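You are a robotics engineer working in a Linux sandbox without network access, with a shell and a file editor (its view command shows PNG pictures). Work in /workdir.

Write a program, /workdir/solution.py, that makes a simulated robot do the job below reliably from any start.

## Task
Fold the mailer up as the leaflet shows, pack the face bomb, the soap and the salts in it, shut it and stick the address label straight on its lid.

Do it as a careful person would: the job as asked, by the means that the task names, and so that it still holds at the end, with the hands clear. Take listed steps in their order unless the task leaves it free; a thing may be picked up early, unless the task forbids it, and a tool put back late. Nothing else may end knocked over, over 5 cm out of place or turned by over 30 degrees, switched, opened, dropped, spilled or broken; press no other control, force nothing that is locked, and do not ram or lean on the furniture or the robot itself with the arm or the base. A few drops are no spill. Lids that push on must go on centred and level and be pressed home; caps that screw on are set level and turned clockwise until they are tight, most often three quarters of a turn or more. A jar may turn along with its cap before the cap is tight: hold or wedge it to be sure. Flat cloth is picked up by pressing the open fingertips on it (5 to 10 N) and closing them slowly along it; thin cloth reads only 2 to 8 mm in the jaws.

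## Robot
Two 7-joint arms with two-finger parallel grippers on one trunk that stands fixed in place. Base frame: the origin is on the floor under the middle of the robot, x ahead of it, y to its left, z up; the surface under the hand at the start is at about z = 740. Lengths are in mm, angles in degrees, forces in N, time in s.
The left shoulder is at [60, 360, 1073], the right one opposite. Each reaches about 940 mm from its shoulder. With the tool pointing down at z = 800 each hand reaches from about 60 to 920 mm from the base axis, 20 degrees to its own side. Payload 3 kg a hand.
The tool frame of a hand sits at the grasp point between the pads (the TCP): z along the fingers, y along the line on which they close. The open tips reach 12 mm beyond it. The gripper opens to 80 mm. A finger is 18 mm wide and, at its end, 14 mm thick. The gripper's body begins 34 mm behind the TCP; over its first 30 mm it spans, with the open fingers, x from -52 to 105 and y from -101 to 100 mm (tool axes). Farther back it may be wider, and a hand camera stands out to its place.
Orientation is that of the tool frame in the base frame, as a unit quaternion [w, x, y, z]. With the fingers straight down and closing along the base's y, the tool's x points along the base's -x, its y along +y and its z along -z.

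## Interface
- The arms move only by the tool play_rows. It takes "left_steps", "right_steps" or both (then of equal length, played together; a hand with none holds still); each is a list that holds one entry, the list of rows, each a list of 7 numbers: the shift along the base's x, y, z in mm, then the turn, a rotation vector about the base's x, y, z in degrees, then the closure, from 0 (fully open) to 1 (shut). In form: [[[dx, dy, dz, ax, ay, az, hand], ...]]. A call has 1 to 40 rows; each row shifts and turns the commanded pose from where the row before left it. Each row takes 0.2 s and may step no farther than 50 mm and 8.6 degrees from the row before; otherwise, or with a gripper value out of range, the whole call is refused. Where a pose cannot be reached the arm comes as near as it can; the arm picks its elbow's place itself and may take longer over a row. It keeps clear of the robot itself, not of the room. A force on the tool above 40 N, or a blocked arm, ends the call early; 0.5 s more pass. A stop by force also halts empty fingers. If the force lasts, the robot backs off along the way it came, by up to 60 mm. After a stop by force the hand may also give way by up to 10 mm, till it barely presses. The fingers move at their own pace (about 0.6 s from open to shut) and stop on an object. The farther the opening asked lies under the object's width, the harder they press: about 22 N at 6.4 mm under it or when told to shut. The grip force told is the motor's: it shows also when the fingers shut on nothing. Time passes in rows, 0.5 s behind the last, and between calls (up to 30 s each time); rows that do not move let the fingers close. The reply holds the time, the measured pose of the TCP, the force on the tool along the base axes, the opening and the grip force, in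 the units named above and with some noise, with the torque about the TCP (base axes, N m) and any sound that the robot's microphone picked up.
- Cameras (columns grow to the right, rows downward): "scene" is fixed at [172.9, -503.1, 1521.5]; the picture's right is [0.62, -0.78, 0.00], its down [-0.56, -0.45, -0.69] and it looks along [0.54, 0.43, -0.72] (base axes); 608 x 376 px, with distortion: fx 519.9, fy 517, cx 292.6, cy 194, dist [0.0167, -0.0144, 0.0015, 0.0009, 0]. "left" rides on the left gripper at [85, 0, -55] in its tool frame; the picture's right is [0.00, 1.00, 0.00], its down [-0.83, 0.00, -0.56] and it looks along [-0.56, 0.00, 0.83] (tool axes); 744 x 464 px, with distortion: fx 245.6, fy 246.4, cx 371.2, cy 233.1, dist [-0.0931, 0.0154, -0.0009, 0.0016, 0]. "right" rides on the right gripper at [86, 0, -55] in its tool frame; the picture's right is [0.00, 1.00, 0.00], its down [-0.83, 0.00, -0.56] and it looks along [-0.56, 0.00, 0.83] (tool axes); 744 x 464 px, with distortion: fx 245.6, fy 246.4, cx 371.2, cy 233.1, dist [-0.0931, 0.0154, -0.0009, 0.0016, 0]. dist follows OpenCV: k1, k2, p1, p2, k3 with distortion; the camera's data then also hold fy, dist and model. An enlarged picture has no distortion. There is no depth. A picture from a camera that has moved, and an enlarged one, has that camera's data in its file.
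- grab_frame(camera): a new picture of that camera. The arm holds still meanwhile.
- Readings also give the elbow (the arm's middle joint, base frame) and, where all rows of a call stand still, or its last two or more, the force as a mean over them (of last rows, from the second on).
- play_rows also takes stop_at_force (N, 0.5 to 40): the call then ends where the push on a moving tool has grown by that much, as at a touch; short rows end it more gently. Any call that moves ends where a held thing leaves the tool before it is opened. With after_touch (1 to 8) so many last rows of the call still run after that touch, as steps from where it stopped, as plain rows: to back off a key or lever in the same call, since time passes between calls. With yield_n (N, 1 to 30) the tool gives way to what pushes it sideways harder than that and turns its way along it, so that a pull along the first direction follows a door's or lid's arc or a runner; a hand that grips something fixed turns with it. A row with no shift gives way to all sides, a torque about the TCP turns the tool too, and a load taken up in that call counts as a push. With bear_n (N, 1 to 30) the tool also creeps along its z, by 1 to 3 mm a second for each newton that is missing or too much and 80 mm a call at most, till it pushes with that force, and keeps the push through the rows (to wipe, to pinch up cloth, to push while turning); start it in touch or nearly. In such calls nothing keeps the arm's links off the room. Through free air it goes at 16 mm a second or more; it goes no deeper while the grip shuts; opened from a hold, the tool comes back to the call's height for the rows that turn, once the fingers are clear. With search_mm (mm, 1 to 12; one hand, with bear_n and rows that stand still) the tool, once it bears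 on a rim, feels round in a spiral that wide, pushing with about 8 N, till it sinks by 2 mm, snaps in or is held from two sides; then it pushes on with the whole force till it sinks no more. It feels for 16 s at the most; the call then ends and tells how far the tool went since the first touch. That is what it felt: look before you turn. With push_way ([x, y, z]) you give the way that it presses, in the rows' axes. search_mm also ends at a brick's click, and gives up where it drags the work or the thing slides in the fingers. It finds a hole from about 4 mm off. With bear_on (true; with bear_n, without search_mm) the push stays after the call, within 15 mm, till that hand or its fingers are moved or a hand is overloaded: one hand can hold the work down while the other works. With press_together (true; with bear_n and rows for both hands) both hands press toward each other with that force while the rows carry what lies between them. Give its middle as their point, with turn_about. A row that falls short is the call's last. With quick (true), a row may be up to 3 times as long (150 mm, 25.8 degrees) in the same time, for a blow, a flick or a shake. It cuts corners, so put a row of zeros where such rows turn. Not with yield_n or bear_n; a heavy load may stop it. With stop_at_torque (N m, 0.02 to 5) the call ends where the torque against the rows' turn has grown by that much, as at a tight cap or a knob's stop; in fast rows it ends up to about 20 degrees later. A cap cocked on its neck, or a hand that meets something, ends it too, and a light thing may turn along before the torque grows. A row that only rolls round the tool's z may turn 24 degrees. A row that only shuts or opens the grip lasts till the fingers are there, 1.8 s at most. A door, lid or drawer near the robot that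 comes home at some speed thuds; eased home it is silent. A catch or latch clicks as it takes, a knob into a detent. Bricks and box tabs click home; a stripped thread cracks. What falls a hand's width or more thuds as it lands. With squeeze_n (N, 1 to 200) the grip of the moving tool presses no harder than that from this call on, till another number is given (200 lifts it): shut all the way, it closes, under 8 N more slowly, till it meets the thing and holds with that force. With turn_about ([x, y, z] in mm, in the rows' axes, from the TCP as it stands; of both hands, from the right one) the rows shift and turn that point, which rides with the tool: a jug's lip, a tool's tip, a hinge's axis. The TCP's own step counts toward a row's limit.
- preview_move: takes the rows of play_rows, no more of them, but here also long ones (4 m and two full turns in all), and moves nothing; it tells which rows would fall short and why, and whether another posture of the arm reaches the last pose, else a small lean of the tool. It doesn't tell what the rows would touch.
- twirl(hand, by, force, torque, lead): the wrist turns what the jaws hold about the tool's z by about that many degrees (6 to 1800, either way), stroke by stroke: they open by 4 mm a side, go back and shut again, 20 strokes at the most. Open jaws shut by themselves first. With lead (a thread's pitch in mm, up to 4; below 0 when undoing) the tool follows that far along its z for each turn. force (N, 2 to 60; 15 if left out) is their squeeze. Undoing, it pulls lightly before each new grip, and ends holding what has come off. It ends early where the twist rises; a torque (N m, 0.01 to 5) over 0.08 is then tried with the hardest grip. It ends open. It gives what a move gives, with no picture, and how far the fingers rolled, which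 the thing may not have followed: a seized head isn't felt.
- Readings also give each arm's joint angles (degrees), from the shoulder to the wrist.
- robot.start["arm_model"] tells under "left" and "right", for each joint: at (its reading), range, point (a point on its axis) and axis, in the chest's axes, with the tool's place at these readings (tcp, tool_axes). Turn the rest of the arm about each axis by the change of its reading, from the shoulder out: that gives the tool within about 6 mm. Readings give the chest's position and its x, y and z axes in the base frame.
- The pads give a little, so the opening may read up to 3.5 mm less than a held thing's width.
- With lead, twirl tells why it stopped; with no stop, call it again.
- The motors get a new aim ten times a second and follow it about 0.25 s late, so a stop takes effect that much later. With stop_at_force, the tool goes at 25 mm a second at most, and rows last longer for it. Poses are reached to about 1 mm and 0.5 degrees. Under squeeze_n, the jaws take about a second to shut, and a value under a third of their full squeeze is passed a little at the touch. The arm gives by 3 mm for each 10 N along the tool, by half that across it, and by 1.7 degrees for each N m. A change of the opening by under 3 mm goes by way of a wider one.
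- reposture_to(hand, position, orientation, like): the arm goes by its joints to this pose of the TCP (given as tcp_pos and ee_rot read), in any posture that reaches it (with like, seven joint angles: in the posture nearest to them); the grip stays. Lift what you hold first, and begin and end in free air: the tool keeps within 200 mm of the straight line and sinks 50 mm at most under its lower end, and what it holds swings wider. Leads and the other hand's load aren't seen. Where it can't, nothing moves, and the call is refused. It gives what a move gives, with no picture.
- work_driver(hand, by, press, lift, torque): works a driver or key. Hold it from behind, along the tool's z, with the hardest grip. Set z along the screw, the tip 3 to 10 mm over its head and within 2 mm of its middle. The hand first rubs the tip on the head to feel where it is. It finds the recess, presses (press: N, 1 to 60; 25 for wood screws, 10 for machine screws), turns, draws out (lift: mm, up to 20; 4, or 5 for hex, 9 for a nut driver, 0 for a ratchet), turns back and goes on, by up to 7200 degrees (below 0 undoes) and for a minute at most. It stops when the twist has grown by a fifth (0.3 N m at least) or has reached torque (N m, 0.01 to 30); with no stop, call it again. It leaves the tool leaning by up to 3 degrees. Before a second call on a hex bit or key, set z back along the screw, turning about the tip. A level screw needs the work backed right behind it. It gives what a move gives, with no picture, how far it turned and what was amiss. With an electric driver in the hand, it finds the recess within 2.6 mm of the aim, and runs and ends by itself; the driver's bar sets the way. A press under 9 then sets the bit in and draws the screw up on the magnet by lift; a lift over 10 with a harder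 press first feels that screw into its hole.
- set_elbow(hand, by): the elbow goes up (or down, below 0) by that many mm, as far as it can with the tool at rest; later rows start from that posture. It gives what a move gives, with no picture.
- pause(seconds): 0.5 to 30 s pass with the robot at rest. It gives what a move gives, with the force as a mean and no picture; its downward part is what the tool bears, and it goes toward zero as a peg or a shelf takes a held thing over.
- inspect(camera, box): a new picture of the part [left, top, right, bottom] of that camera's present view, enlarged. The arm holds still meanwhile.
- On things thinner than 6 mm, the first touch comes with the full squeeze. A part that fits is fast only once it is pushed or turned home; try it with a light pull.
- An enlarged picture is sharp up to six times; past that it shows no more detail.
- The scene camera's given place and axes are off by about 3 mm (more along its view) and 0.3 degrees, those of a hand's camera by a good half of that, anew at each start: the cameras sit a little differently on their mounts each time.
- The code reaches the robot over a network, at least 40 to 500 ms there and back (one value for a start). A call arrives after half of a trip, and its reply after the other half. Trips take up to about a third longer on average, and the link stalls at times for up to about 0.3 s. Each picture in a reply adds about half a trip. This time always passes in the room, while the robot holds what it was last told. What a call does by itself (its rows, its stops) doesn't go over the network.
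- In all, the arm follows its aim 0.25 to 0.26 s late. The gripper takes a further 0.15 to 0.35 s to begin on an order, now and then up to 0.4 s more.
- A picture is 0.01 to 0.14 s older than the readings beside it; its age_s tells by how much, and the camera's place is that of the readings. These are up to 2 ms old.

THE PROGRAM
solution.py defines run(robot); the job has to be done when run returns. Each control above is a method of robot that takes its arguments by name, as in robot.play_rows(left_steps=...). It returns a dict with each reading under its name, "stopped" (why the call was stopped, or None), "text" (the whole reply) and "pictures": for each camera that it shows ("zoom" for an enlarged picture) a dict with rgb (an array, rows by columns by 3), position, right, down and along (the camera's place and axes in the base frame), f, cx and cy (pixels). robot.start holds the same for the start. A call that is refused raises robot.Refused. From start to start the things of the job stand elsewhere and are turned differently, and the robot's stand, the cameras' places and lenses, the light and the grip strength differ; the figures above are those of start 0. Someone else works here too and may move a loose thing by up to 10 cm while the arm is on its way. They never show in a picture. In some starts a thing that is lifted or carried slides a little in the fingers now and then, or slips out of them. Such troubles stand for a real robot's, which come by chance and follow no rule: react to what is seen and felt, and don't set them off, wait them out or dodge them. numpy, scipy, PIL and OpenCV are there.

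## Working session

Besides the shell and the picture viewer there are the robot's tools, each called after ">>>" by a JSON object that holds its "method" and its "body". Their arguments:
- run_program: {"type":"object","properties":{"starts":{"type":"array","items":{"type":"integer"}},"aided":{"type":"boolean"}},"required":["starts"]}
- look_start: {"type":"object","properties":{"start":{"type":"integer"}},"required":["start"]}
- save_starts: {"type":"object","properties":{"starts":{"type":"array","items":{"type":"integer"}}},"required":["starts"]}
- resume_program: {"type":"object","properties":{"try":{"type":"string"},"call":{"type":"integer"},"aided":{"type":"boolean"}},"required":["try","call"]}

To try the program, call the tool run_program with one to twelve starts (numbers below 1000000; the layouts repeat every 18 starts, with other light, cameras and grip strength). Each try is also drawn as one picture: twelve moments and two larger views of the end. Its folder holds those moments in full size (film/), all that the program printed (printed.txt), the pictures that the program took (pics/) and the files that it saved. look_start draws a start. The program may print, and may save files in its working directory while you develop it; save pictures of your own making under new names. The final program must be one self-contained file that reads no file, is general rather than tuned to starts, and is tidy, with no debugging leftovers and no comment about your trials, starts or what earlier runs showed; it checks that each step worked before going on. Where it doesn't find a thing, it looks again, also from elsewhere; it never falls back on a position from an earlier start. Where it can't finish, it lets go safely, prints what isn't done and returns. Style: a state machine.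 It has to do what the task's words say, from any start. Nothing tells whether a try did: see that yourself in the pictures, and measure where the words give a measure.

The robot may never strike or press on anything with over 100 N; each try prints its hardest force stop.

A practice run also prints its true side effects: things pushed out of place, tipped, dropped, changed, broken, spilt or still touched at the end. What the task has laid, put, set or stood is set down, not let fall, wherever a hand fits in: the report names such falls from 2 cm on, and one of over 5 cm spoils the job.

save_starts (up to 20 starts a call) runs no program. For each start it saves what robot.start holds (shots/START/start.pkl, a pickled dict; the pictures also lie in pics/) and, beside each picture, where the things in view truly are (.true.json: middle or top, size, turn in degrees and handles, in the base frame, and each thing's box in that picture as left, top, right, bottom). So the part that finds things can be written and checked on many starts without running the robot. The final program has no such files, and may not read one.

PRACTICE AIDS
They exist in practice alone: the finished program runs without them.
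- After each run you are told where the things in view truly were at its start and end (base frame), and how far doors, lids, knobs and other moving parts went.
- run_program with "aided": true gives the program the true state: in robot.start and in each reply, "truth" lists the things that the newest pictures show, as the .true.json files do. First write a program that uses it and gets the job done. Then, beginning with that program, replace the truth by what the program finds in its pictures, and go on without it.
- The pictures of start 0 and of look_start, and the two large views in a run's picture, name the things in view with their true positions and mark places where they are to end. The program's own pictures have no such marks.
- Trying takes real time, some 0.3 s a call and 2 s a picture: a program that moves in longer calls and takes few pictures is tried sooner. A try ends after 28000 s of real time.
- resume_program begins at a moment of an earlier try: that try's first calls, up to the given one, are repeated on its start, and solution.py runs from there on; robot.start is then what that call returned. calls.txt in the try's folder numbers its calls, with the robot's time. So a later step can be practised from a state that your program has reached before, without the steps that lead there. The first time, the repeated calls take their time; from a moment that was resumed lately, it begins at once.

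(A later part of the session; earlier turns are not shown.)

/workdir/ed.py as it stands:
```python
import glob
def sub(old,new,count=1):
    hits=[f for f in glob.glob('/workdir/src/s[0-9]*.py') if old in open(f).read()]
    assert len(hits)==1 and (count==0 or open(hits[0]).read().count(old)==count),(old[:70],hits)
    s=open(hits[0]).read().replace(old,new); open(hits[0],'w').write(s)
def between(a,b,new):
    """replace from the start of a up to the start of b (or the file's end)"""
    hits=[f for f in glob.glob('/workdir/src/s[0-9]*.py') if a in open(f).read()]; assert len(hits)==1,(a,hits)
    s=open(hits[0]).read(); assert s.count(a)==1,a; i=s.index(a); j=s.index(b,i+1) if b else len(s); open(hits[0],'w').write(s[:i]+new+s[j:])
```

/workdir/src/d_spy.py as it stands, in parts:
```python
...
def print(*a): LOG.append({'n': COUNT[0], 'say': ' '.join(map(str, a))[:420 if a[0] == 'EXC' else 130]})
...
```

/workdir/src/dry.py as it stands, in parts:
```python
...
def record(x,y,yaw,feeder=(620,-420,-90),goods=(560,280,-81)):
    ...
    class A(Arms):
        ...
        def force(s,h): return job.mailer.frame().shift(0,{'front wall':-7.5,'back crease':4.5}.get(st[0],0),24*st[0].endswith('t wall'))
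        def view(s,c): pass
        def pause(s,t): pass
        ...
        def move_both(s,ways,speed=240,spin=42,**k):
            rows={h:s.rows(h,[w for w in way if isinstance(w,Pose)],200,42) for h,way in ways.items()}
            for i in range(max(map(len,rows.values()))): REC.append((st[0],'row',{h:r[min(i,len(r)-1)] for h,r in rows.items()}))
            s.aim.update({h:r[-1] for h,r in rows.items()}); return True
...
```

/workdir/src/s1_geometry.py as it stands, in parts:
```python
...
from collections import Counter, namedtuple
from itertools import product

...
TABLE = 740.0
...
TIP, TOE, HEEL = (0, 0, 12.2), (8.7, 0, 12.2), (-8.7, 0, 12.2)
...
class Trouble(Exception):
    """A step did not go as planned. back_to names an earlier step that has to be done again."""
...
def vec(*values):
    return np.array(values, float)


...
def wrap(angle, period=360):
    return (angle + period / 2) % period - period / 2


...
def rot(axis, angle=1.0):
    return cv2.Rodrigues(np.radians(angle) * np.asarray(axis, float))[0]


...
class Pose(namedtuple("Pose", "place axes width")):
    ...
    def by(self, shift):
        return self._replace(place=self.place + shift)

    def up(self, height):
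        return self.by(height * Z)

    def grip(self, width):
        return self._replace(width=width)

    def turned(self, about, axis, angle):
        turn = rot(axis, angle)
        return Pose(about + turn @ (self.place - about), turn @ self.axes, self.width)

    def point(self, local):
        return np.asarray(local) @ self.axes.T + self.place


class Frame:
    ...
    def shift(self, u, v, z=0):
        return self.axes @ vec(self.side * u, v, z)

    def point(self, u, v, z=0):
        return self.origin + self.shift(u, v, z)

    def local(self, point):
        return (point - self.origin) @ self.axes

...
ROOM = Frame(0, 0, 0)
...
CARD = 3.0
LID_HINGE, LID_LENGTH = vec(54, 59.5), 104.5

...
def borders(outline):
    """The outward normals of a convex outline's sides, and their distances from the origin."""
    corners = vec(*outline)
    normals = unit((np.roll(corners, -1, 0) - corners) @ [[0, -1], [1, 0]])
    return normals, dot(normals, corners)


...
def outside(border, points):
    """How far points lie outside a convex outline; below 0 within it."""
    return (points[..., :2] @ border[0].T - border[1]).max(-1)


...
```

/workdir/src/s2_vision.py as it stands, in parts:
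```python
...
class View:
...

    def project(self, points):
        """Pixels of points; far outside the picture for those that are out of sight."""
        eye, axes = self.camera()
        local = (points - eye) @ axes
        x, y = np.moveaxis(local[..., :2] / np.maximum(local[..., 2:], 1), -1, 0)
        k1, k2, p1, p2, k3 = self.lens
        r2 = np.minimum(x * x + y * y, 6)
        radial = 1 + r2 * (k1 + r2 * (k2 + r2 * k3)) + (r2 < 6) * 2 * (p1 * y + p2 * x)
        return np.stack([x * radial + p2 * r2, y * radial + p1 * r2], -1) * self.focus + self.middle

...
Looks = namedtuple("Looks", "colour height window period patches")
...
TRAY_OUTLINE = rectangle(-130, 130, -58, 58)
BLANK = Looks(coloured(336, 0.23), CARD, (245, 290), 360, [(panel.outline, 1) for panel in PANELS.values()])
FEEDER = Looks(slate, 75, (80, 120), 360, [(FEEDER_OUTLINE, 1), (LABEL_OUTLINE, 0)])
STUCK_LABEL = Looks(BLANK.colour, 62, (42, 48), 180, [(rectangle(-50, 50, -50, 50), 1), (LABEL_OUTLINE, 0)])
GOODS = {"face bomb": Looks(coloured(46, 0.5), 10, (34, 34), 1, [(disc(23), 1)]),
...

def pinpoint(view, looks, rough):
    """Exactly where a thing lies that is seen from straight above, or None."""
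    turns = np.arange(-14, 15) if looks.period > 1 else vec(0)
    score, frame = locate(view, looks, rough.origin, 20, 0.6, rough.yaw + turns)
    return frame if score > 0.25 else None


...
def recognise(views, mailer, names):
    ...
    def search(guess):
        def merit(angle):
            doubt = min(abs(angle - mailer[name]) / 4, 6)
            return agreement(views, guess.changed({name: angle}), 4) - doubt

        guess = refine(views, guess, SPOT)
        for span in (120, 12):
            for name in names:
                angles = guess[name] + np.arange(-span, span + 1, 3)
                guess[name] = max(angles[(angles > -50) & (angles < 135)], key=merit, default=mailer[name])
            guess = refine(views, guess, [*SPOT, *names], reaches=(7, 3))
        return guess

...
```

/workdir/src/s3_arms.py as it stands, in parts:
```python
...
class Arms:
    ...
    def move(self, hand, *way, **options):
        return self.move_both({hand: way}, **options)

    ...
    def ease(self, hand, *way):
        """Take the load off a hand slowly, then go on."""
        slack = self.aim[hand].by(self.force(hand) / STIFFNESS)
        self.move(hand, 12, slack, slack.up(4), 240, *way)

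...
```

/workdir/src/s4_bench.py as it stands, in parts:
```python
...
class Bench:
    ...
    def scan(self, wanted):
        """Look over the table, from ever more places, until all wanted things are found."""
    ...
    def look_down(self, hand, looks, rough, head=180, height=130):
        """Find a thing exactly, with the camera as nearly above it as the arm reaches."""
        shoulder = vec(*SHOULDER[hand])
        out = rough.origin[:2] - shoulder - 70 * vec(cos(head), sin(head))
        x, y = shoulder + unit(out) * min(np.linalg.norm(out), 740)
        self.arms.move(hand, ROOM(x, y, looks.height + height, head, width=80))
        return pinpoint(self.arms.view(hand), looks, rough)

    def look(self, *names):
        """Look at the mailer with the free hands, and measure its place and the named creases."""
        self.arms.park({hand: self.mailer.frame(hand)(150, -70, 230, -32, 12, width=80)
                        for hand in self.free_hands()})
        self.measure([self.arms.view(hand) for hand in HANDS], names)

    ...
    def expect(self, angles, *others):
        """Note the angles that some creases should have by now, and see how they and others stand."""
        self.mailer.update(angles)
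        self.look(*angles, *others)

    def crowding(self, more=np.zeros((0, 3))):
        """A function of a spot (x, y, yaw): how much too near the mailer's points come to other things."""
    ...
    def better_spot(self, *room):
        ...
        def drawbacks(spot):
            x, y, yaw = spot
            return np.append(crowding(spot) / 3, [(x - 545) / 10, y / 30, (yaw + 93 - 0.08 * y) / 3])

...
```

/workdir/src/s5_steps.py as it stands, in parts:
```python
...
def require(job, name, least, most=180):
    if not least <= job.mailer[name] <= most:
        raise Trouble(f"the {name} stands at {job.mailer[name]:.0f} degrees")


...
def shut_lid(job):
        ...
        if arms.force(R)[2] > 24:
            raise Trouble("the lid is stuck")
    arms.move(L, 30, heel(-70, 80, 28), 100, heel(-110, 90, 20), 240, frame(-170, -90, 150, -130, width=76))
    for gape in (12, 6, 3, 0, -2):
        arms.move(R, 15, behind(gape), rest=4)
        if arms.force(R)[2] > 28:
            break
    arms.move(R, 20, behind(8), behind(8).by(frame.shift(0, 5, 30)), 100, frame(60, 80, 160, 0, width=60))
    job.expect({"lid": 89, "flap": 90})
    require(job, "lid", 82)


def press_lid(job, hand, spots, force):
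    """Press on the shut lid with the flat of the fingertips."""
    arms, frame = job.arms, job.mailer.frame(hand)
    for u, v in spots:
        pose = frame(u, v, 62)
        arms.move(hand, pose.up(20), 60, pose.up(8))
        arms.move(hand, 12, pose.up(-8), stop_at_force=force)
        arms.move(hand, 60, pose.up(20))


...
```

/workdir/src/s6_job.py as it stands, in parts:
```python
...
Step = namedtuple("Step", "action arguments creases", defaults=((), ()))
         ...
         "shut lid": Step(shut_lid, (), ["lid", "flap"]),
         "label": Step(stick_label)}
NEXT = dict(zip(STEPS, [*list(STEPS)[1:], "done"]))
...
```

View /workdir/pics/m.png

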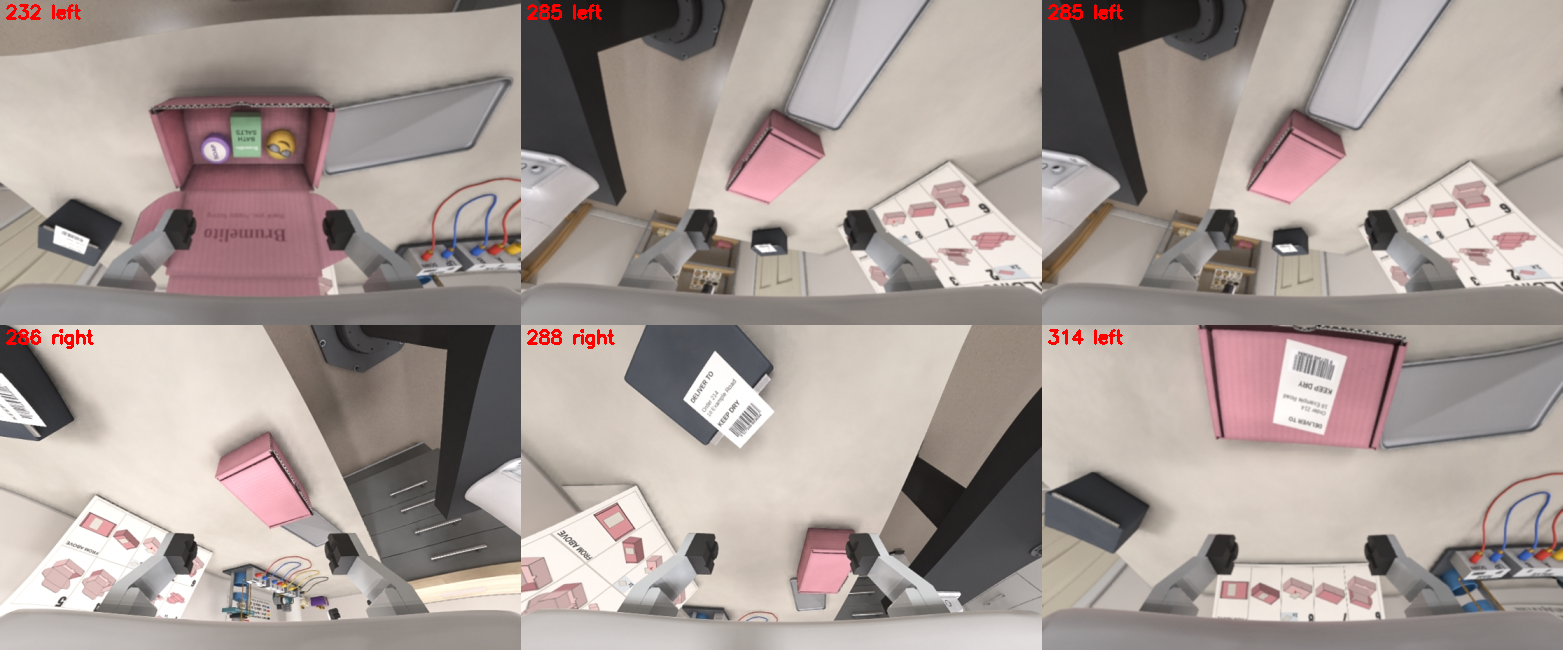

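```bash
cd /workdir; python3 - <<'E'
from ed import *
sub("from itertools import product","from copy import copy\nfrom itertools import product")
sub('''    def project(self, points):''','''    def onto(self, origin, axes):
        """The view as it would be if the plane with this origin and these axes were the table."""
        view = copy(self)
        view.picture = {key: self.picture[key] @ axes for key in ("right", "down", "along")}
        view.picture["position"] = (self.picture["position"] - origin) @ axes + TABLE * Z
        return view

    def project(self, points):''')
sub('''def pinpoint(view, looks, rough):
    """Exactly where a thing lies that is seen from straight above, or None."""
    turns = np.arange(-14, 15) if''','''def pinpoint(view, looks, rough, turn=14):
    """Exactly where a thing lies that is seen from straight above, or None."""
    turns = np.arange(-turn, turn + 1) if''')
sub("STUCK_LABEL = Looks(BLANK.colour, 62,","LABEL = Looks(BLANK.colour, LID_TOP,")
sub("LID_HINGE, LID_LENGTH = vec(54, 59.5), 104.5","LID_HINGE, LID_LENGTH, LID_TOP = vec(54, 59.5), 104.5, 60.0")
sub("(angles < 135)","(angles < (94 if name == \"lid\" else 125))")
between("def press_lid(job",None,'''def press_lid(job, hand, spots, force, width=0):
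    """Press on the shut lid with the flat of the fingertips. Gives the heights at which it bore."""
    arms, frame, heights = job.arms, job.mailer.frame(hand), []
    for u, v in spots:
        pose = frame(u, v, LID_TOP, width=width)
        arms.move(hand, pose.up(22))
        arms.move(hand, 25, pose.up(2), 10, pose.up(-12), stop_at_force=force)
        heights.append(arms.pose(hand).point(TIP)[2] - TABLE)
        arms.move(hand, *[arms.aim[hand].up(-1)] * 3, 80, pose.up(22))
    return heights


# ------------------------------------------------------------------------------ the label

# The jaws hold the label this far from its middle, leaning by this much.
LABEL_GRIP, LABEL_LEAN = 30, 42


def peel_label(job):
    """Peel the label off its feeder by the free end."""
    arms = job.arms
    label = job.look_down(R, FEEDER, job.feeder, head=-90)
    if not label or np.linalg.norm(label.origin - job.feeder.origin) > 15:
        job.feeder = job.scan({"label": FEEDER})[0]["label"]
        raise Trouble("the label's feeder has been moved")
    job.feeder = label

    def peeling(v, z, width=0, lean=LABEL_LEAN):
        return label(0, v - LABEL_GRIP, z, 0, 0, -lean, width)

    arms.move(R, peeling(-30, 150, 36, 20), peeling(-30, 85, 36), 40, peeling(0, 76, 36))
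    arms.move(R, peeling(0, 76), squeeze_n=10)
    arms.move(R, 15, *(peeling(v, z) for v, z in ((1, 82), (4, 90), (8, 98), (12, 108), (16, 118), (25, 135))),
              40, peeling(30, 155))


def lay_label(job):
    """See how the label sits in the jaws, and roll it onto the lid from its far end."""
    arms, frame = job.arms, job.mailer.frame()

    def label_plane(pose):
        return pose.point(TIP) + LABEL_GRIP * pose.axes[:, 2], pose.axes @ rot(X, 90)

    shown = frame(-35, 0, LID_TOP + 64, 90, 0, -LABEL_LEAN)
    arms.move_both({L: [frame(-160, 0, 250, 180, 20, width=80)], R: [120, shown.by(frame.shift(60, 0, 25)), shown]},
                   spin=30, rest=3)
    slip = pinpoint(arms.view(L).onto(*label_plane(arms.pose(R))), LABEL._replace(height=0), ROOM, 30)
    if not slip:
        raise Trouble("the label does not show in the jaws", "peel label")

    def laying(v, z):
        pose = frame(0, v, LID_TOP + z, 0, 0, -LABEL_LEAN)
        middle, axes = label_plane(pose)
        return pose.by(-axes[:, :2] @ slip.origin[:2]).turned(middle, axes[:, 2], -slip.yaw)

    arms.move(R, 100, laying(2, 70), 20, *(laying(v, z) for v, z in ((2, 55), (-7, 45), (-14, 34), (-19, 23), (-22.5, 14))),
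              spin=30)
    pin = job.mailer.frame(L)(8, 30, LID_TOP + 1, 45, 28, at=TOE)
    arms.move(L, pin.by(frame.shift(-110, 40, 70)), pin.by(frame.shift(-15, 10, 20)), 60, pin.up(6), 10, pin.up(-3), rest=2)
    free = arms.aim[R].by(-6 * arms.aim[R].axes[:, 1]).grip(12)
    arms.move(R, 30, free, rest=4)
    arms.move(R, 10, free.by(frame.shift(0, -20)), 40, free.by(frame.shift(0, -35, 30)), 240, frame(150, -100, 170, -10))
    arms.ease(L, pin.up(40), frame(-30, 0, 120))


def press_label(job):
    """Press the label down along its length, and see how it lies."""
    frame = job.mailer.frame()
    press_lid(job, L, [(0, v) for v in (34, 18, 2, -14, -30)], 5, width=8)
    job.arms.move(L, frame(0, 50, 190, width=80))
    view = job.arms.view(L)
    job.look("lid")
    label = pinpoint(view, LABEL, job.mailer.frame(), 30)
    if not label or abs(wrap(label.yaw - job.mailer["yaw"])) > 6:
        print("Not done: the label does not lie straight on the lid")
    require(job, "lid", 82)
''')
sub('''"label": Step(stick_label)}''','''"peel label": Step(peel_label),
         "lay label": Step(lay_label),
         "press label": Step(press_label)}''')
sub('''    job.expect({"lid": 89, "flap": 90})
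    require(job, "lid", 82)
''','''    job.mailer["flap"] = 90
    job.expect({"lid": 89})
    require(job, "lid", 78)
    press_lid(job, R, [(0, -34)], 6, width=70)
    job.expect({"lid": 91})
    require(job, "lid", 84)
''')
sub('''            return np.append(crowding(spot) / 3, [(x - 545) / 10, y / 30, (yaw + 93 - 0.08 * y) / 3])''','''            near_tray = max(235 - outside(borders(TRAY_OUTLINE), self.tray.local(vec(x, y, 0))), 0)
            return np.append(crowding(spot) / 3, [(x - 545) / 10, y / 35, (yaw + 92 - 0.06 * y) / 3, near_tray / 15])''')
sub('''        raise Trouble("the label does not show in the jaws", "peel label")
''','''        raise Trouble("the label does not show in the jaws", "peel label")
    print("DEV slip", slip.origin[:2].round(1), slip.yaw)
''')
s=open('mk').read()
s=s.replace("if 'final' not in","if 'final' in sys.argv: out=''.join(l for l in out.splitlines(True) if '\"DEV' not in l)\nif 'final' not in"); open('mk','w').write(s)
E
cd src; sed -i "s/def view(s,c): pass/def view(s,c): return type('V',(),{'onto':lambda *a:0})()/" dry.py; python3 dry.py 65 | tail -3; cd ..; ./mk
```

```text
peel label  |                                     |  83 150 140  42  -48..   8 1084 349 
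lay label   |  75 147  69  65  -35..   6 1166 301 |  92 143 125  21 -122.. -34 1048 281 
press label |  73 150  72  54  -25..  79 1133  40 |  67 156  69  64    5..  17 1224 340 
```

>>> {"method": "run_program", "body": {"starts": [100,101,102,103], "aided": true}}

```text
start 100: the program ran to its end; ended at 350 s after 170 calls; force stops 11, the hardest at 57 N; side effects: none; picture: runs/069_start100/film.png
truly, at the start (base frame, mm): mailer middle [537.0, -73.0, 741.0], turned -106.0 degrees; face bomb middle [715.0, 306.0, 756.0], turned 40.0 degrees; mailer inside top [541.0, -74.0, 743.0], turned -106.0 degrees; soap middle [631.0, 293.0, 754.0], turned 98.0 degrees; salts middle [547.0, 281.0, 755.0], turned 98.0 degrees; address label middle [576.0, -341.0, 815.0], turned -57.0 degrees; label feeder middle [612.0, -317.0, 777.0], turned -57.0 degrees; mailer right lid wing middle [666.0, -222.0, 741.0], turned to 0.0 degrees (shut 90.0, open 0.0); mailer right back ear middle [583.0, -209.0, 741.0], turned to 0.0 degrees (shut 90.0, open 0.0); mailer right wall top middle [493.0, -227.0, 741.0], turned to 0.0 degrees (shut 90.0, open 0.0); mailer right outer wall middle [502.0, -195.0, 741.0], turned to -0.0 degrees (shut 90.0, open 0.0); order pan middle [631.0, 293.0, 745.0], turned 98.0 degrees; mailer right inner wall middle [485.0, -257.0, 741.0], turned to 0.0 degrees (shut 90.0, open 0.0); mailer lid middle [695.0, -118.0, 741.0], turned to -0.0 degrees (shut 90.0, open 0.0); mailer back wall middle [617.0, -96.0, 741.0], turned to -0.0 degrees (shut 90.0, open 0.0); mailer tuck flap middle [770.0, -139.0, 741.0], turned to -0.0 degrees (shut 90.0, open 0.0)
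truly, at the end (base frame, mm): mailer middle [520.0, -120.0, 741.0], turned -111.0 degrees; face bomb middle [715.0, 306.0, 756.0], turned 40.0 degrees; mailer inside top [523.0, -121.0, 743.0], turned -111.0 degrees; soap middle [631.0, 293.0, 754.0], turned 98.0 degrees; salts middle [547.0, 281.0, 755.0], turned 98.0 degrees; address label middle [577.0, -339.0, 815.0], turned -58.0 degrees; mailer left front ear middle [500.0, 12.0, 768.0], turned to -23.0 degrees (shut 90.0, open 0.0); mailer left inner wall middle [588.0, 59.0, 742.0], turned to 0.3 degrees (shut 90.0, open 0.0); mailer right lid wing middle [538.0, -243.0, 852.0], turned to 0.0 degrees (shut 90.0, open 0.0); mailer left lid wing middle [615.0, -41.0, 852.0], turned to 0.0 degrees (shut 90.0, open 0.0); mailer left wall top middle [576.0, 29.0, 742.0], turned to -0.4 degrees (shut 90.0, open 0.0); mailer left outer wall middle [565.0, -1.0, 742.0], turned to 0.1 degrees (shut 90.0, open 0.0); mailer left back ear middle [619.0, -31.0, 768.0], turned to -7.3 degrees (shut 90.0, open 0.0); mailer tuck flap middle [573.0, -140.0, 929.0], turned to 0.6 degrees (shut 90.0, open 0.0); mailer front wall middle [467.0, -100.0, 770.0], turned to 85.0 degrees (shut 90.0, open 0.0); mailer right back ear middle [535.0, -253.0, 768.0], turned to -7.3 degrees (shut 90.0, open 0.0)
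truly, parts that move: mailer right lid wing turns from 90 (shut) to 0 (open) degrees: 0 at the start, 0 to 0 on the way, 0 at the end; mailer right back ear turns from 90 (shut) to 0 (open) degrees: 0 at the start, -7.3 to 0.3 on the way, -7.3 at the end; mailer right wall top turns from 90 (shut) to 0 (open) degrees: 0 at the start, 0 to 0.2 on the way, 0.2 at the end; mailer right outer wall turns from 90 (shut) to 0 (open) degrees: -0 at the start, -0 to 0.1 on the way, 0.1 at the end; mailer right inner wall turns from 90 (shut) to 0 (open) degrees: 0 at the start, 0 to 0.1 on the way, 0.1 at the end; mailer lid turns from 90 (shut) to 0 (open) degrees: -0 at the start, -0 to 24.5 on the way, 11.7 at the end; mailer back wall turns from 90 (shut) to 0 (open) degrees: -0 at the start, -0 to 144.6 on the way, 80.8 at the end; mailer tuck flap turns from 90 (shut) to 0 (open) degrees: -0 at the start, -0 to 2.6 on the way, 0.6 at the end

start 101: the program ran to its end; ended at 837 s after 331 calls; force stops 2, the hardest at 40 N; side effects: none; picture: runs/069_start101/film.png
truly, at the start (base frame, mm): mailer middle [700.0, 146.0, 741.0], turned 109.0 degrees; face bomb middle [480.0, 522.0, 756.0], turned 134.0 degrees; mailer inside top [697.0, 145.0, 743.0], turned 109.0 degrees; soap middle [498.0, 439.0, 754.0], turned -168.0 degrees; salts middle [516.0, 356.0, 755.0], turned -168.0 degrees; address label middle [626.0, -299.0, 815.0], turned -86.0 degrees; order pan middle [498.0, 439.0, 745.0], turned -168.0 degrees; mailer left lid wing middle [578.0, -9.0, 741.0], turned to 0.0 degrees (shut 90.0, open 0.0); mailer tuck flap middle [471.0, 69.0, 741.0], turned to -0.0 degrees (shut 90.0, open 0.0); mailer lid middle [545.0,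 94.0, 741.0], turned to -0.0 degrees (shut 90.0, open 0.0); mailer right lid wing middle [509.0, 196.0, 741.0], turned to 0.0 degrees (shut 90.0, open 0.0); mailer left back ear middle [661.0, 8.0, 741.0], turned to 0.0 degrees (shut 90.0, open 0.0); mailer right back ear middle [585.0, 233.0, 741.0], turned to 0.0 degrees (shut 90.0, open 0.0); mailer back wall middle [622.0, 120.0, 741.0], turned to -0.0 degrees (shut 90.0, open 0.0); mailer right inner wall middle [639.0, 328.0, 741.0], turned to 0.0 degrees (shut 90.0, open 0.0); mailer right wall top middle [650.0, 298.0, 741.0], turned to 0.0 degrees (shut 90.0, open 0.0)
truly, at the end (base frame, mm): address label middle [552.0, 4.0, 799.0], turned -94.0 degrees; mailer right wall top middle [545.0, -92.0, 800.0], turned to 87.4 degrees (shut 90.0, open 0.0); mailer left wall top middle [557.0, 98.0, 800.0], turned to 86.1 degrees (shut 90.0, open 0.0); mailer right front ear middle [513.0, -90.0, 771.0], turned to 89.4 degrees (shut 90.0, open 0.0); mailer left front ear middle [525.0, 100.0, 771.0], turned to 89.4 degrees (shut 90.0, open 0.0); mailer right lid wing middle [549.0, -83.0, 776.0], turned to 92.5 degrees (shut 90.0, open 0.0); mailer left lid wing middle [559.0, 89.0, 776.0], turned to 91.4 degrees (shut 90.0, open 0.0); mailer right outer wall middle [545.0, -96.0, 771.0], turned to 89.5 degrees (shut 90.0, open 0.0); mailer left outer wall middle [557.0, 101.0, 771.0], turned to 89.5 degrees (shut 90.0, open 0.0); mailer right inner wall middle [546.0, -89.0, 771.0], turned to 91.8 degrees (shut 90.0, open 0.0); mailer left inner wall middle [557.0, 94.0, 771.0], turned to 93.1 degrees (shut 90.0, open 0.0); mailer lid middle [553.0, 3.0, 797.0], turned to 93.2 degrees (shut 90.0, open 0.0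); mailer front wall middle [495.0, 6.0, 770.0], turned to 85.6 degrees (shut 90.0, open 0.0); mailer tuck flap middle [501.0, 6.0, 769.0], turned to 86.0 degrees (shut 90.0, open 0.0); mailer back wall middle [605.0, -1.0, 771.0], turned to 89.3 degrees (shut 90.0, open 0.0); label feeder middle [669.0, -296.0, 777.0], turned -86.0 degrees
truly, parts that move: mailer left lid wing turns from 90 (shut) to 0 (open) degrees: 0 at the start, 0 to 156.4 on the way, 91.4 at the end; mailer tuck flap turns from 90 (shut) to 0 (open) degrees: -0 at the start, -0.8 to 107.7 on the way, 86 at the end; mailer lid turns from 90 (shut) to 0 (open) degrees: -0 at the start, -32.9 to 93.2 on the way, 93.2 at the end; mailer right lid wing turns from 90 (shut) to 0 (open) degrees: 0 at the start, 0 to 158.4 on the way, 92.5 at the end; mailer left back ear turns from 90 (shut) to 0 (open) degrees: 0 at the start, -19.2 to 152 on the way, 89.5 at the end; mailer right back ear turns from 90 (shut) to 0 (open) degrees: 0 at the start, -7.2 to 144.9 on the way, 89.5 at the end; mailer back wall turns from 90 (shut) to 0 (open) degrees: -0 at the start, -0 to 144.5 on the way, 89.3 at the end; mailer right inner wall turns from 90 (shut) to 0 (open) degrees: 0 at the start, 0 to 107.5 on the way, 91.8 at the end

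start 102: the program ran to its end; ended at 983 s after 311 calls; force stops 2, the hardest at 43 N; side effects: none; picture: runs/069_start102/film.png
truly, at the start (base frame, mm): mailer middle [636.0, -55.0, 741.0], turned -176.0 degrees; face bomb middle [535.0, 331.0, 756.0], turned 130.0 degrees; mailer inside top [636.0, -59.0, 743.0], turned -176.0 degrees; soap middle [547.0, 247.0, 754.0], turned -172.0 degrees; salts middle [560.0, 163.0, 755.0], turned -172.0 degrees; address label middle [655.0, -390.0, 815.0], turned -110.0 degrees; order pan middle [547.0, 247.0, 745.0], turned -172.0 degrees; mailer right front ear middle [512.0, 19.0, 741.0], turned to -0.0 degrees (shut 90.0, open 0.0); mailer right lid wing middle [539.0, -227.0, 741.0], turned to 0.0 degrees (shut 90.0, open 0.0); mailer right back ear middle [523.0, -144.0, 741.0], turned to 0.0 degrees (shut 90.0, open 0.0); mailer front wall middle [630.0, 28.0, 741.0], turned to 0.0 degrees (shut 90.0, open 0.0); mailer lid middle [647.0, -219.0, 741.0], turned to -0.0 degrees (shut 90.0, open 0.0); mailer back wall middle [641.0, -138.0, 741.0], turned to -0.0 degrees (shut 90.0, open 0.0); mailer right outer wall middle [508.0, -63.0, 741.0], turned to -0.0 degrees (shut 90.0, open 0.0); mailer tuck flap middle [652.0, -296.0, 741.0], turned to -0.0 degrees (shut 90.0, open 0.0); mailer right wall top middle [476.0, -66.0, 741.0], turned to 0.0 degrees (shut 90.0, open 0.0)
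truly, at the end (base frame, mm): mailer middle [551.0, -100.0, 741.0], turned -98.0 degrees; face bomb middle [535.0, 331.0, 756.0], turned 130.0 degrees; mailer inside top [555.0, -101.0, 743.0], turned -98.0 degrees; soap middle [547.0, 247.0, 754.0], turned -172.0 degrees; salts middle [560.0, 163.0, 755.0], turned -172.0 degrees; address label middle [709.0, -371.0, 815.0], turned -138.0 degrees; mailer left wall top middle [565.0, -6.0, 800.0], turned to 86.9 degrees (shut 90.0, open 0.0); mailer left front ear middle [533.0, -1.0, 771.0], turned to 89.4 degrees (shut 90.0, open 0.0); mailer left lid wing middle [622.0, -1.0, 852.0], turned to 0.1 degrees (shut 90.0, open 0.0); mailer left outer wall middle [566.0, -3.0, 771.0], turned to 89.5 degrees (shut 90.0, open 0.0); mailer left inner wall middle [565.0, -10.0, 771.0], turned to 92.4 degrees (shut 90.0, open 0.0); mailer right lid wing middle [591.0, -215.0, 852.0], turned to -0.7 degrees (shut 90.0, open 0.0); mailer left back ear middle [597.0, -11.0, 771.0], turned to 89.4 degrees (shut 90.0, open 0.0); mailer tuck flap middle [603.0, -108.0, 929.0], turned to 0.4 degrees (shut 90.0, open 0.0); order pan middle [547.0, 247.0, 745.0], turned -172.0 degrees; mailer front wall middle [496.0, -92.0, 770.0], turned to 85.5 degrees (shut 90.0, open 0.0)
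truly, parts that move: mailer right front ear turns from 90 (shut) to 0 (open) degrees: -0 at the start, -49.7 to 152.4 on the way, 87.7 at the end; mailer right lid wing turns from 90 (shut) to 0 (open) degrees: 0 at the start, -0.8 to 0.1 on the way, -0.7 at the end; mailer right back ear turns from 90 (shut) to 0 (open) degrees: 0 at the start, -7.8 to 144.9 on the way, 89.9 at the end; mailer front wall turns from 90 (shut) to 0 (open) degrees: 0 at the start, -0.1 to 152.2 on the way, 85.5 at the end; mailer lid turns from 90 (shut) to 0 (open) degrees: -0 at the start, -0 to 20.8 on the way, 6.5 at the end; mailer back wall turns from 90 (shut) to 0 (open) degrees: -0 at the start, -0 to 144.9 on the way, 86 at the end; mailer right outer wall turns from 90 (shut) to 0 (open) degrees: -0 at the start, -0 to 89.7 on the way, -0 at the end; mailer tuck flap turns from 90 (shut) to 0 (open) degrees: -0 at the start, -0 to 2.5 on the way, 0.4 at the end

start 103: the program ran to its end; ended at 567 s after 218 calls; force stops 3, the hardest at 41 N; side effects: none; picture: runs/069_start103/film.png
truly, at the start (base frame, mm): mailer middle [521.0, -144.0, 741.0], turned -61.0 degrees; face bomb middle [479.0, 166.0, 756.0], turned -75.0 degrees; mailer inside top [525.0, -142.0, 743.0], turned -61.0 degrees; soap middle [503.0, 248.0, 754.0], turned -17.0 degrees; salts middle [527.0, 329.0, 755.0], turned -17.0 degrees; address label middle [539.0, -499.0, 815.0], turned -55.0 degrees; mailer right outer wall middle [582.0, -256.0, 741.0], turned to -0.0 degrees (shut 90.0, open 0.0); mailer right front ear middle [506.0, -287.0, 741.0], turned to -0.0 degrees (shut 90.0, open 0.0); mailer right wall top middle [598.0, -284.0, 741.0], turned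 to 0.0 degrees (shut 90.0, open 0.0); mailer right inner wall middle [613.0, -312.0, 741.0], turned to 0.0 degrees (shut 90.0, open 0.0); mailer front wall middle [449.0, -184.0, 741.0], turned to 0.0 degrees (shut 90.0, open 0.0); mailer right back ear middle [650.0, -209.0, 741.0], turned to 0.0 degrees (shut 90.0, open 0.0); mailer back wall middle [594.0, -104.0, 741.0], turned to -0.0 degrees (shut 90.0, open 0.0); label feeder middle [575.0, -475.0, 777.0], turned -55.0 degrees; mailer right lid wing middle [718.0, -160.0, 741.0], turned to 0.0 degrees (shut 90.0, open 0.0); mailer left front ear middle [393.0, -79.0, 741.0], turned to -0.0 degrees (shut 90.0, open 0.0)
truly, at the end (base frame, mm): mailer middle [541.0, -119.0, 741.0], turned -99.0 degrees; face bomb middle [489.0, 178.0, 756.0], turned -71.0 degrees; mailer inside top [545.0, -120.0, 743.0], turned -99.0 degrees; soap middle [509.0, 261.0, 754.0], turned -13.0 degrees; salts middle [528.0, 344.0, 755.0], turned -13.0 degrees; address label middle [539.0, -499.0, 815.0], turned -55.0 degrees; mailer tuck flap middle [598.0, -129.0, 895.0], turned to -9.1 degrees (shut 90.0, open 0.0); mailer left front ear middle [494.0, 8.0, 766.0], turned to -10.3 degrees (shut 90.0, open 0.0); mailer right front ear middle [456.0, -225.0, 766.0], turned to -10.3 degrees (shut 90.0, open 0.0); mailer left lid wing middle [640.0, -26.0, 822.0], turned to 0.1 degrees (shut 90.0, open 0.0); mailer right lid wing middle [605.0, -239.0, 822.0], turned to 0.1 degrees (shut 90.0, open 0.0); mailer left wall top middle [567.0, 38.0, 742.0], turned to -0.1 degrees (shut 90.0, open 0.0); mailer left outer wall middle [561.0, 6.0, 742.0], turned to 0.0 degrees (shut 90.0, open 0.0); mailer right wall top middle [515.0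, -277.0, 742.0], turned to -0.1 degrees (shut 90.0, open 0.0); mailer right outer wall middle [521.0, -245.0, 742.0], turned to 0.1 degrees (shut 90.0, open 0.0); mailer left inner wall middle [572.0, 70.0, 741.0], turned to 0.1 degrees (shut 90.0, open 0.0)
truly, parts that move: mailer right outer wall turns from 90 (shut) to 0 (open) degrees: -0 at the start, -0 to 0.2 on the way, 0.1 at the end; mailer right front ear turns from 90 (shut) to 0 (open) degrees: -0 at the start, -27.9 to 9.3 on the way, -10.3 at the end; mailer right wall top turns from 90 (shut) to 0 (open) degrees: 0 at the start, -0.1 to 0 on the way, -0.1 at the end; mailer right inner wall turns from 90 (shut) to 0 (open) degrees: 0 at the start, 0 to 0.1 on the way, 0 at the end; mailer front wall turns from 90 (shut) to 0 (open) degrees: 0 at the start, 0 to 146.9 on the way, 62.6 at the end; mailer right back ear turns from 90 (shut) to 0 (open) degrees: 0 at the start, 0 to 0.3 on the way, 0.2 at the end; mailer back wall turns from 90 (shut) to 0 (open) degrees: -0 at the start, -0.1 to 59.3 on the way, 57.8 at the end; mailer right lid wing turns from 90 (shut) to 0 (open) degrees: 0 at the start, 0 to 0.2 on the way, 0.1 at the end
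```

```bash
cd /workdir; sed -i "s/^        extra=re.sub(r'stopped in row (/        extra=re.sub(r'stopped in row . .*the held thing left the tool','',extra)\n&/" log; ./log 69 s
```

```text
>> 069_start100
|survey@0 |place blank@15  ; ; ;|front wall@43 F=1 ;[59 JOLT l r2] !62 front wall: the front wall has slipped off the fingers |recover@62 F=9 ;|front wall@69 F=9 ;F=90 feL=-23 feR=-22 ;|back crease@98 B=18? rock=0? lid=6? flap=1? (-3,-0,-0);|back wall@114 B=87? lid=12 flap=0 beL=-8 beR=-8 ;|right ears@126  ;[132 stopped in row 11 (right hand): limit at 51 N] [134 stopped in row 3 (right hand): limit at 48 N] !134 right ears: stopped in row 3 (right hand): the force on the tool passed its limit at 48 N |recover@134 B=82 beR=-8? feR=-29(true -23) ;|right ears@139 [140 stopped in row 10 (right hand): limit at 57 N] [143 stopped in row 3 (right hand): limit at 46 N] !143 right ears: stopped in row 3 (right hand): the force on the tool passed its limit at 46 N |recover@143 B=81 beR=-7? feR=-30(true -23) ;|right ears@147 [148 JOLT r r9] [151 stopped in row 4 (right hand): limit at 48 N] !151 right ears: stopped in row 4 (right hand): the force on the tool passed its limit at 48 N |recover@151 B=81 beR=-8? feR=-29(true -23) ;|right ears@156 [157 stopped in row 10 (right hand): limit at 48 N] [160 stopped in row 3 (right hand): limit at 53 N] !160 right ears: stopped in row 3 (right hand): the force on the tool passed its limit at 53 N |recover@160 B=80 beR=-8? feR=-30(true -23) ;|right ears@164 [165 JOLT r r9] [168 JOLT r r3] !168 right ears: stopped in row 3 (right hand): the force on the tool passed its limit at 40 N |give up@168 !168 Not done: right ears, left ears, left wall, right wall, open lid, face bomb, soap, salts, left wing, right wing, flap, shut lid, p t=350 cpu=34
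>> 069_start101
|survey@0 |place blank@15  ; ; ;|front wall@58 F=-0 ;[82 JOLT l r3] F=90 feL=-25 feR=-25 ;|back crease@90 B=18? rock=0? lid=7? flap=2? (-3,0,-0);|back wall@104 B=87? lid=12 flap=0 beL=-8 beR=-8? ;|right ears@116  ;B=76 beR=86? feR=93 lid=9 ;|left ears@130  ; ;B=75 beL=91? feL=89 lid=9 ;|left wall@149 B=88 lid=8 ;[170 click, click] B=86 oL=90? lid=8 ;|right wall@173  ; ;[188 JOLT r r15] [190 click, click] B=86 oR=90? lid=9 ;|open lid@196 lid=-18 ;|face bomb@202  ;|soap@214  ;|salts@225  ;|left wing@237  (2,-1,-0);lid=0 wgL=95 ;|right wing@248  ; (2,1,-0);lid=2 wgR=95 (3,1,0);|flap@263 lid=-5? flap=48 ;|shut lid@270 lid=89? (-3,0,-0);lid=89? (-3,0,-0);|peel label@297 |lay label@302 !304 DEV slip [0.  4.2] 0 |press label@309 lid=89? (-3,0,-0);t=836 cpu=50
>> 069_start102
|survey@0 |place blank@15  ; ;|front wall@38 F=0 ;[58 JOLT r r2] F=14 feL=1 feR=-0 ;!70 front wall: the front wall stands at 14 degrees |recover@70 F=13 ;|front wall@75 F=14 ;F=90 feL=-26 feR=-25 ;|back crease@104 B=18? rock=0? lid=7? flap=1? (-3,0,-0);|back wall@118 B=87? lid=11 flap=-0 beL=-8 beR=-8 ;|right ears@133  ;B=76 beR=87? feR=90 lid=8 ;|left ears@146  ; ;B=75 beL=91? feL=91 lid=7 ;|left wall@166 B=88 lid=7 ;!187 left wall: the tabs of the left inner wall have not clicked |recover@187 B=86 lid=7 oL=64? tL=24? iL=-26? ;|left wall@191 [197 click, click] B=86 oL=90? lid=7 ;|right wall@203  ; ;[217 stopped in row 17 (left hand): limit at 43 N] !230 right wall: the tabs of the right inner wall have not clicked |recover@230 B=85 lid=7 oR=0? tR=-1? iR=1? ;|right wall@234 !249 right wall: the tabs of the right inner wall have not clicked |recover@249 B=86 lid=7 oR=52? tR=96? iR=13? ;|right wall@254 !269 right wall: the tabs of the right inner wall have not clicked |recover@269 B=91 lid=6 oR=8?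 tR=83? iR=96? ;|right wall@274 !289 right wall: the tabs of the right inner wall have not clicked |recover@289 B=86 lid=6 oR=1? tR=87? iR=90? ;|right wall@294 !309 right wall: the tabs of the right inner wall have not clicked |give up@309 !309 Not done: right wall, open lid, face bomb, soap, salts, left wing, right wing, flap, shut lid, peel label, lay label, press label t=983 cpu=60
>> 069_start103
|survey@0 |place blank@15  ; ; ;|front wall@48 F=0 ;[68 JOLT l r2] F=14 feL=0 feR=0 ;!80 front wall: the front wall stands at 14 degrees |recover@80 F=14 ;|front wall@85 F=14 ;F=87 feL=-12 feR=-12 ;|back crease@117 B=17? rock=0? lid=9? flap=2? (-2,-0,-0);|back wall@132 B=-22? lid=45? flap=-16? beL=10? beR=10(true 0) (10,-3,-0);!146 back wall: the back wall stands at -22 degrees |recover@146 B=-38? rock=0? lid=48? flap=-17? (12,-3,-0);|back wall@150 [156 JOLT r r9] [159 stopped in row 3 (right hand): limit at 41 N] !159 back wall: stopped in row 3 (right hand): the force on the tool passed its limit at 41 N |recover@159 B=11? rock=0? lid=12? flap=-1? ;|back wall@165 B=-15? lid=41? flap=-12? beL=7? beR=6(true 0) (8,-2,-0);!180 back wall: the back wall stands at -15 degrees |recover@180 B=12? rock=0? lid=19? flap=-0? ;|back wall@184 B=23? lid=25? flap=3? beL=-2 beR=-0? ;!199 back wall: the back wall stands at 23 degrees |recover@199 B=23? rock=0? lid=26? flap=3? ;|back wall@203 B=33? lid=79? flap=-9 beL=-3? beR=-0? ;!218 back wall: the back wall stands at 33 degrees |give up@218 !218 Not done: back wall, right ears, left ears, left wall, right wall, open lid, face bomb, soap, salts, left wing, right wing, flap,  t=567 cpu=66
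```

```bash
cd /workdir; cat > lg <<'E'
#!/bin/bash
/workdir/log "$@" | grep -v -e look: -e park: -e '^t=' | sed -E 's/^([0-9]+) [a-z_]*_?([a-z]{4}):[0-9]+/\1 \2/; s/ +$//' | cut -c1-140
E
chmod +x lg; ./lg 69_100 55 62; ./lg 69_102 52 62; ./lg 69_103 62 72; ./lg 69_101 72 83
```

```text
55 edge R(31,-126,2.3)
56 edge R(31,-122,0.4)
57 edge R(31,-120,0.4)(-1,-6,2)
58 edge R(31,-114,19)(1,-9,-2) M(0,2,1) F=23
59 wall L(-10,19,7)(-0,0,3)w70 R(31,-113,20) M(0,6,1) F=8 JOLT l r2
60 wall L(-10,19,6)(-1,7,24)w70 M(0,6,1)
61 wall R(31,-110,22) M(0,6,1)
62 wall M(0,6,1)
!62 front wall: the front wall has slipped off the fingers
!62 == recover
52 edge R(32,-121,1.8)(2,-7,3)
53 edge L(-9,20,6)(-1,4,22)w70 R(32,-116,21)(2,-11,-2) F=15
54 wall R(32,-114,23)(4,-12,-1) M(1,2,1) F=19
55 wall M(0,2,1) F=22
56 wall R(31,-111,29)(1,-11,0) M(0,2,1) F=27
57 wall R(31,-107,34)(1,-11,2) M(0,2,1) F=35
58 wall L(-9,22,7)w70 R(31,-101,35)w14 M(0,3,1) F=14 JOLT r r2
59 wall L(-10,21,7)(1,5,25)w70 R(31,-102,36) M(0,3,1)
60 wall R(31,-99,34) M(0,3,1)
61 wall R(32,-92,35) M(0,3,1)
62 wall R(32,-16,22) M(0,2,1)
62 edge R(30,-121,1.8)(3,-7,3)
63 edge L(-9,19,7)(3,7,20)w70 R(29,-116,20)(1,-11,-1) F=18
64 wall F=21
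65 wall R(29,-113,26)(-1,-7,-1) F=26
66 wall R(29,-111,29)(1,-9,-0) F=30
67 wall R(29,-107,33)(2,-10,1) F=37
68 wall L(-9,22,7)(-2,2,2)w69 R(28,-103,34) M(-1,7,2) F=14 JOLT l r2
69 wall L(-10,19,7)(-1,7,23)w70 M(-2,4,2)
70 wall R(32,-97,34) M(-2,4,2)
71 wall R(32,-91,34) M(-2,4,2)
72 wall R(33,-17,21) M(-1,4,2)
72 edge R(29,-120,0.2)(4,-6,1) M(0,2,0)
73 edge R(29,-115,20)(1,-10,-0) M(1,2,0) F=23
74 wall M(1,2,0) F=26
75 wall R(29,-111,25)(2,-8,-1) M(1,2,0) F=30
76 wall R(29,-107,27)(2,-8,-0) M(1,2,0) F=35
77 wall R(29,-102,32)(-1,-5,-1) M(1,2,0) F=42
78 wall R(31,-93,34)(1,-5,-1) M(1,2,0) F=50
79 wall R(30,-21,26)(7,-13,20) M(1,2,0) F=146 feL=-24 feR=-24
80 wall R(30,-19,23)(4,-9,12) M(0,2,1) F=152 feL=-50 feR=-50
81 wall R(139,-129,169) M(0,2,0) F=91 feL=-26 feR=-26
82 ease L(-10,18,7)w70  JOLT l r3
```

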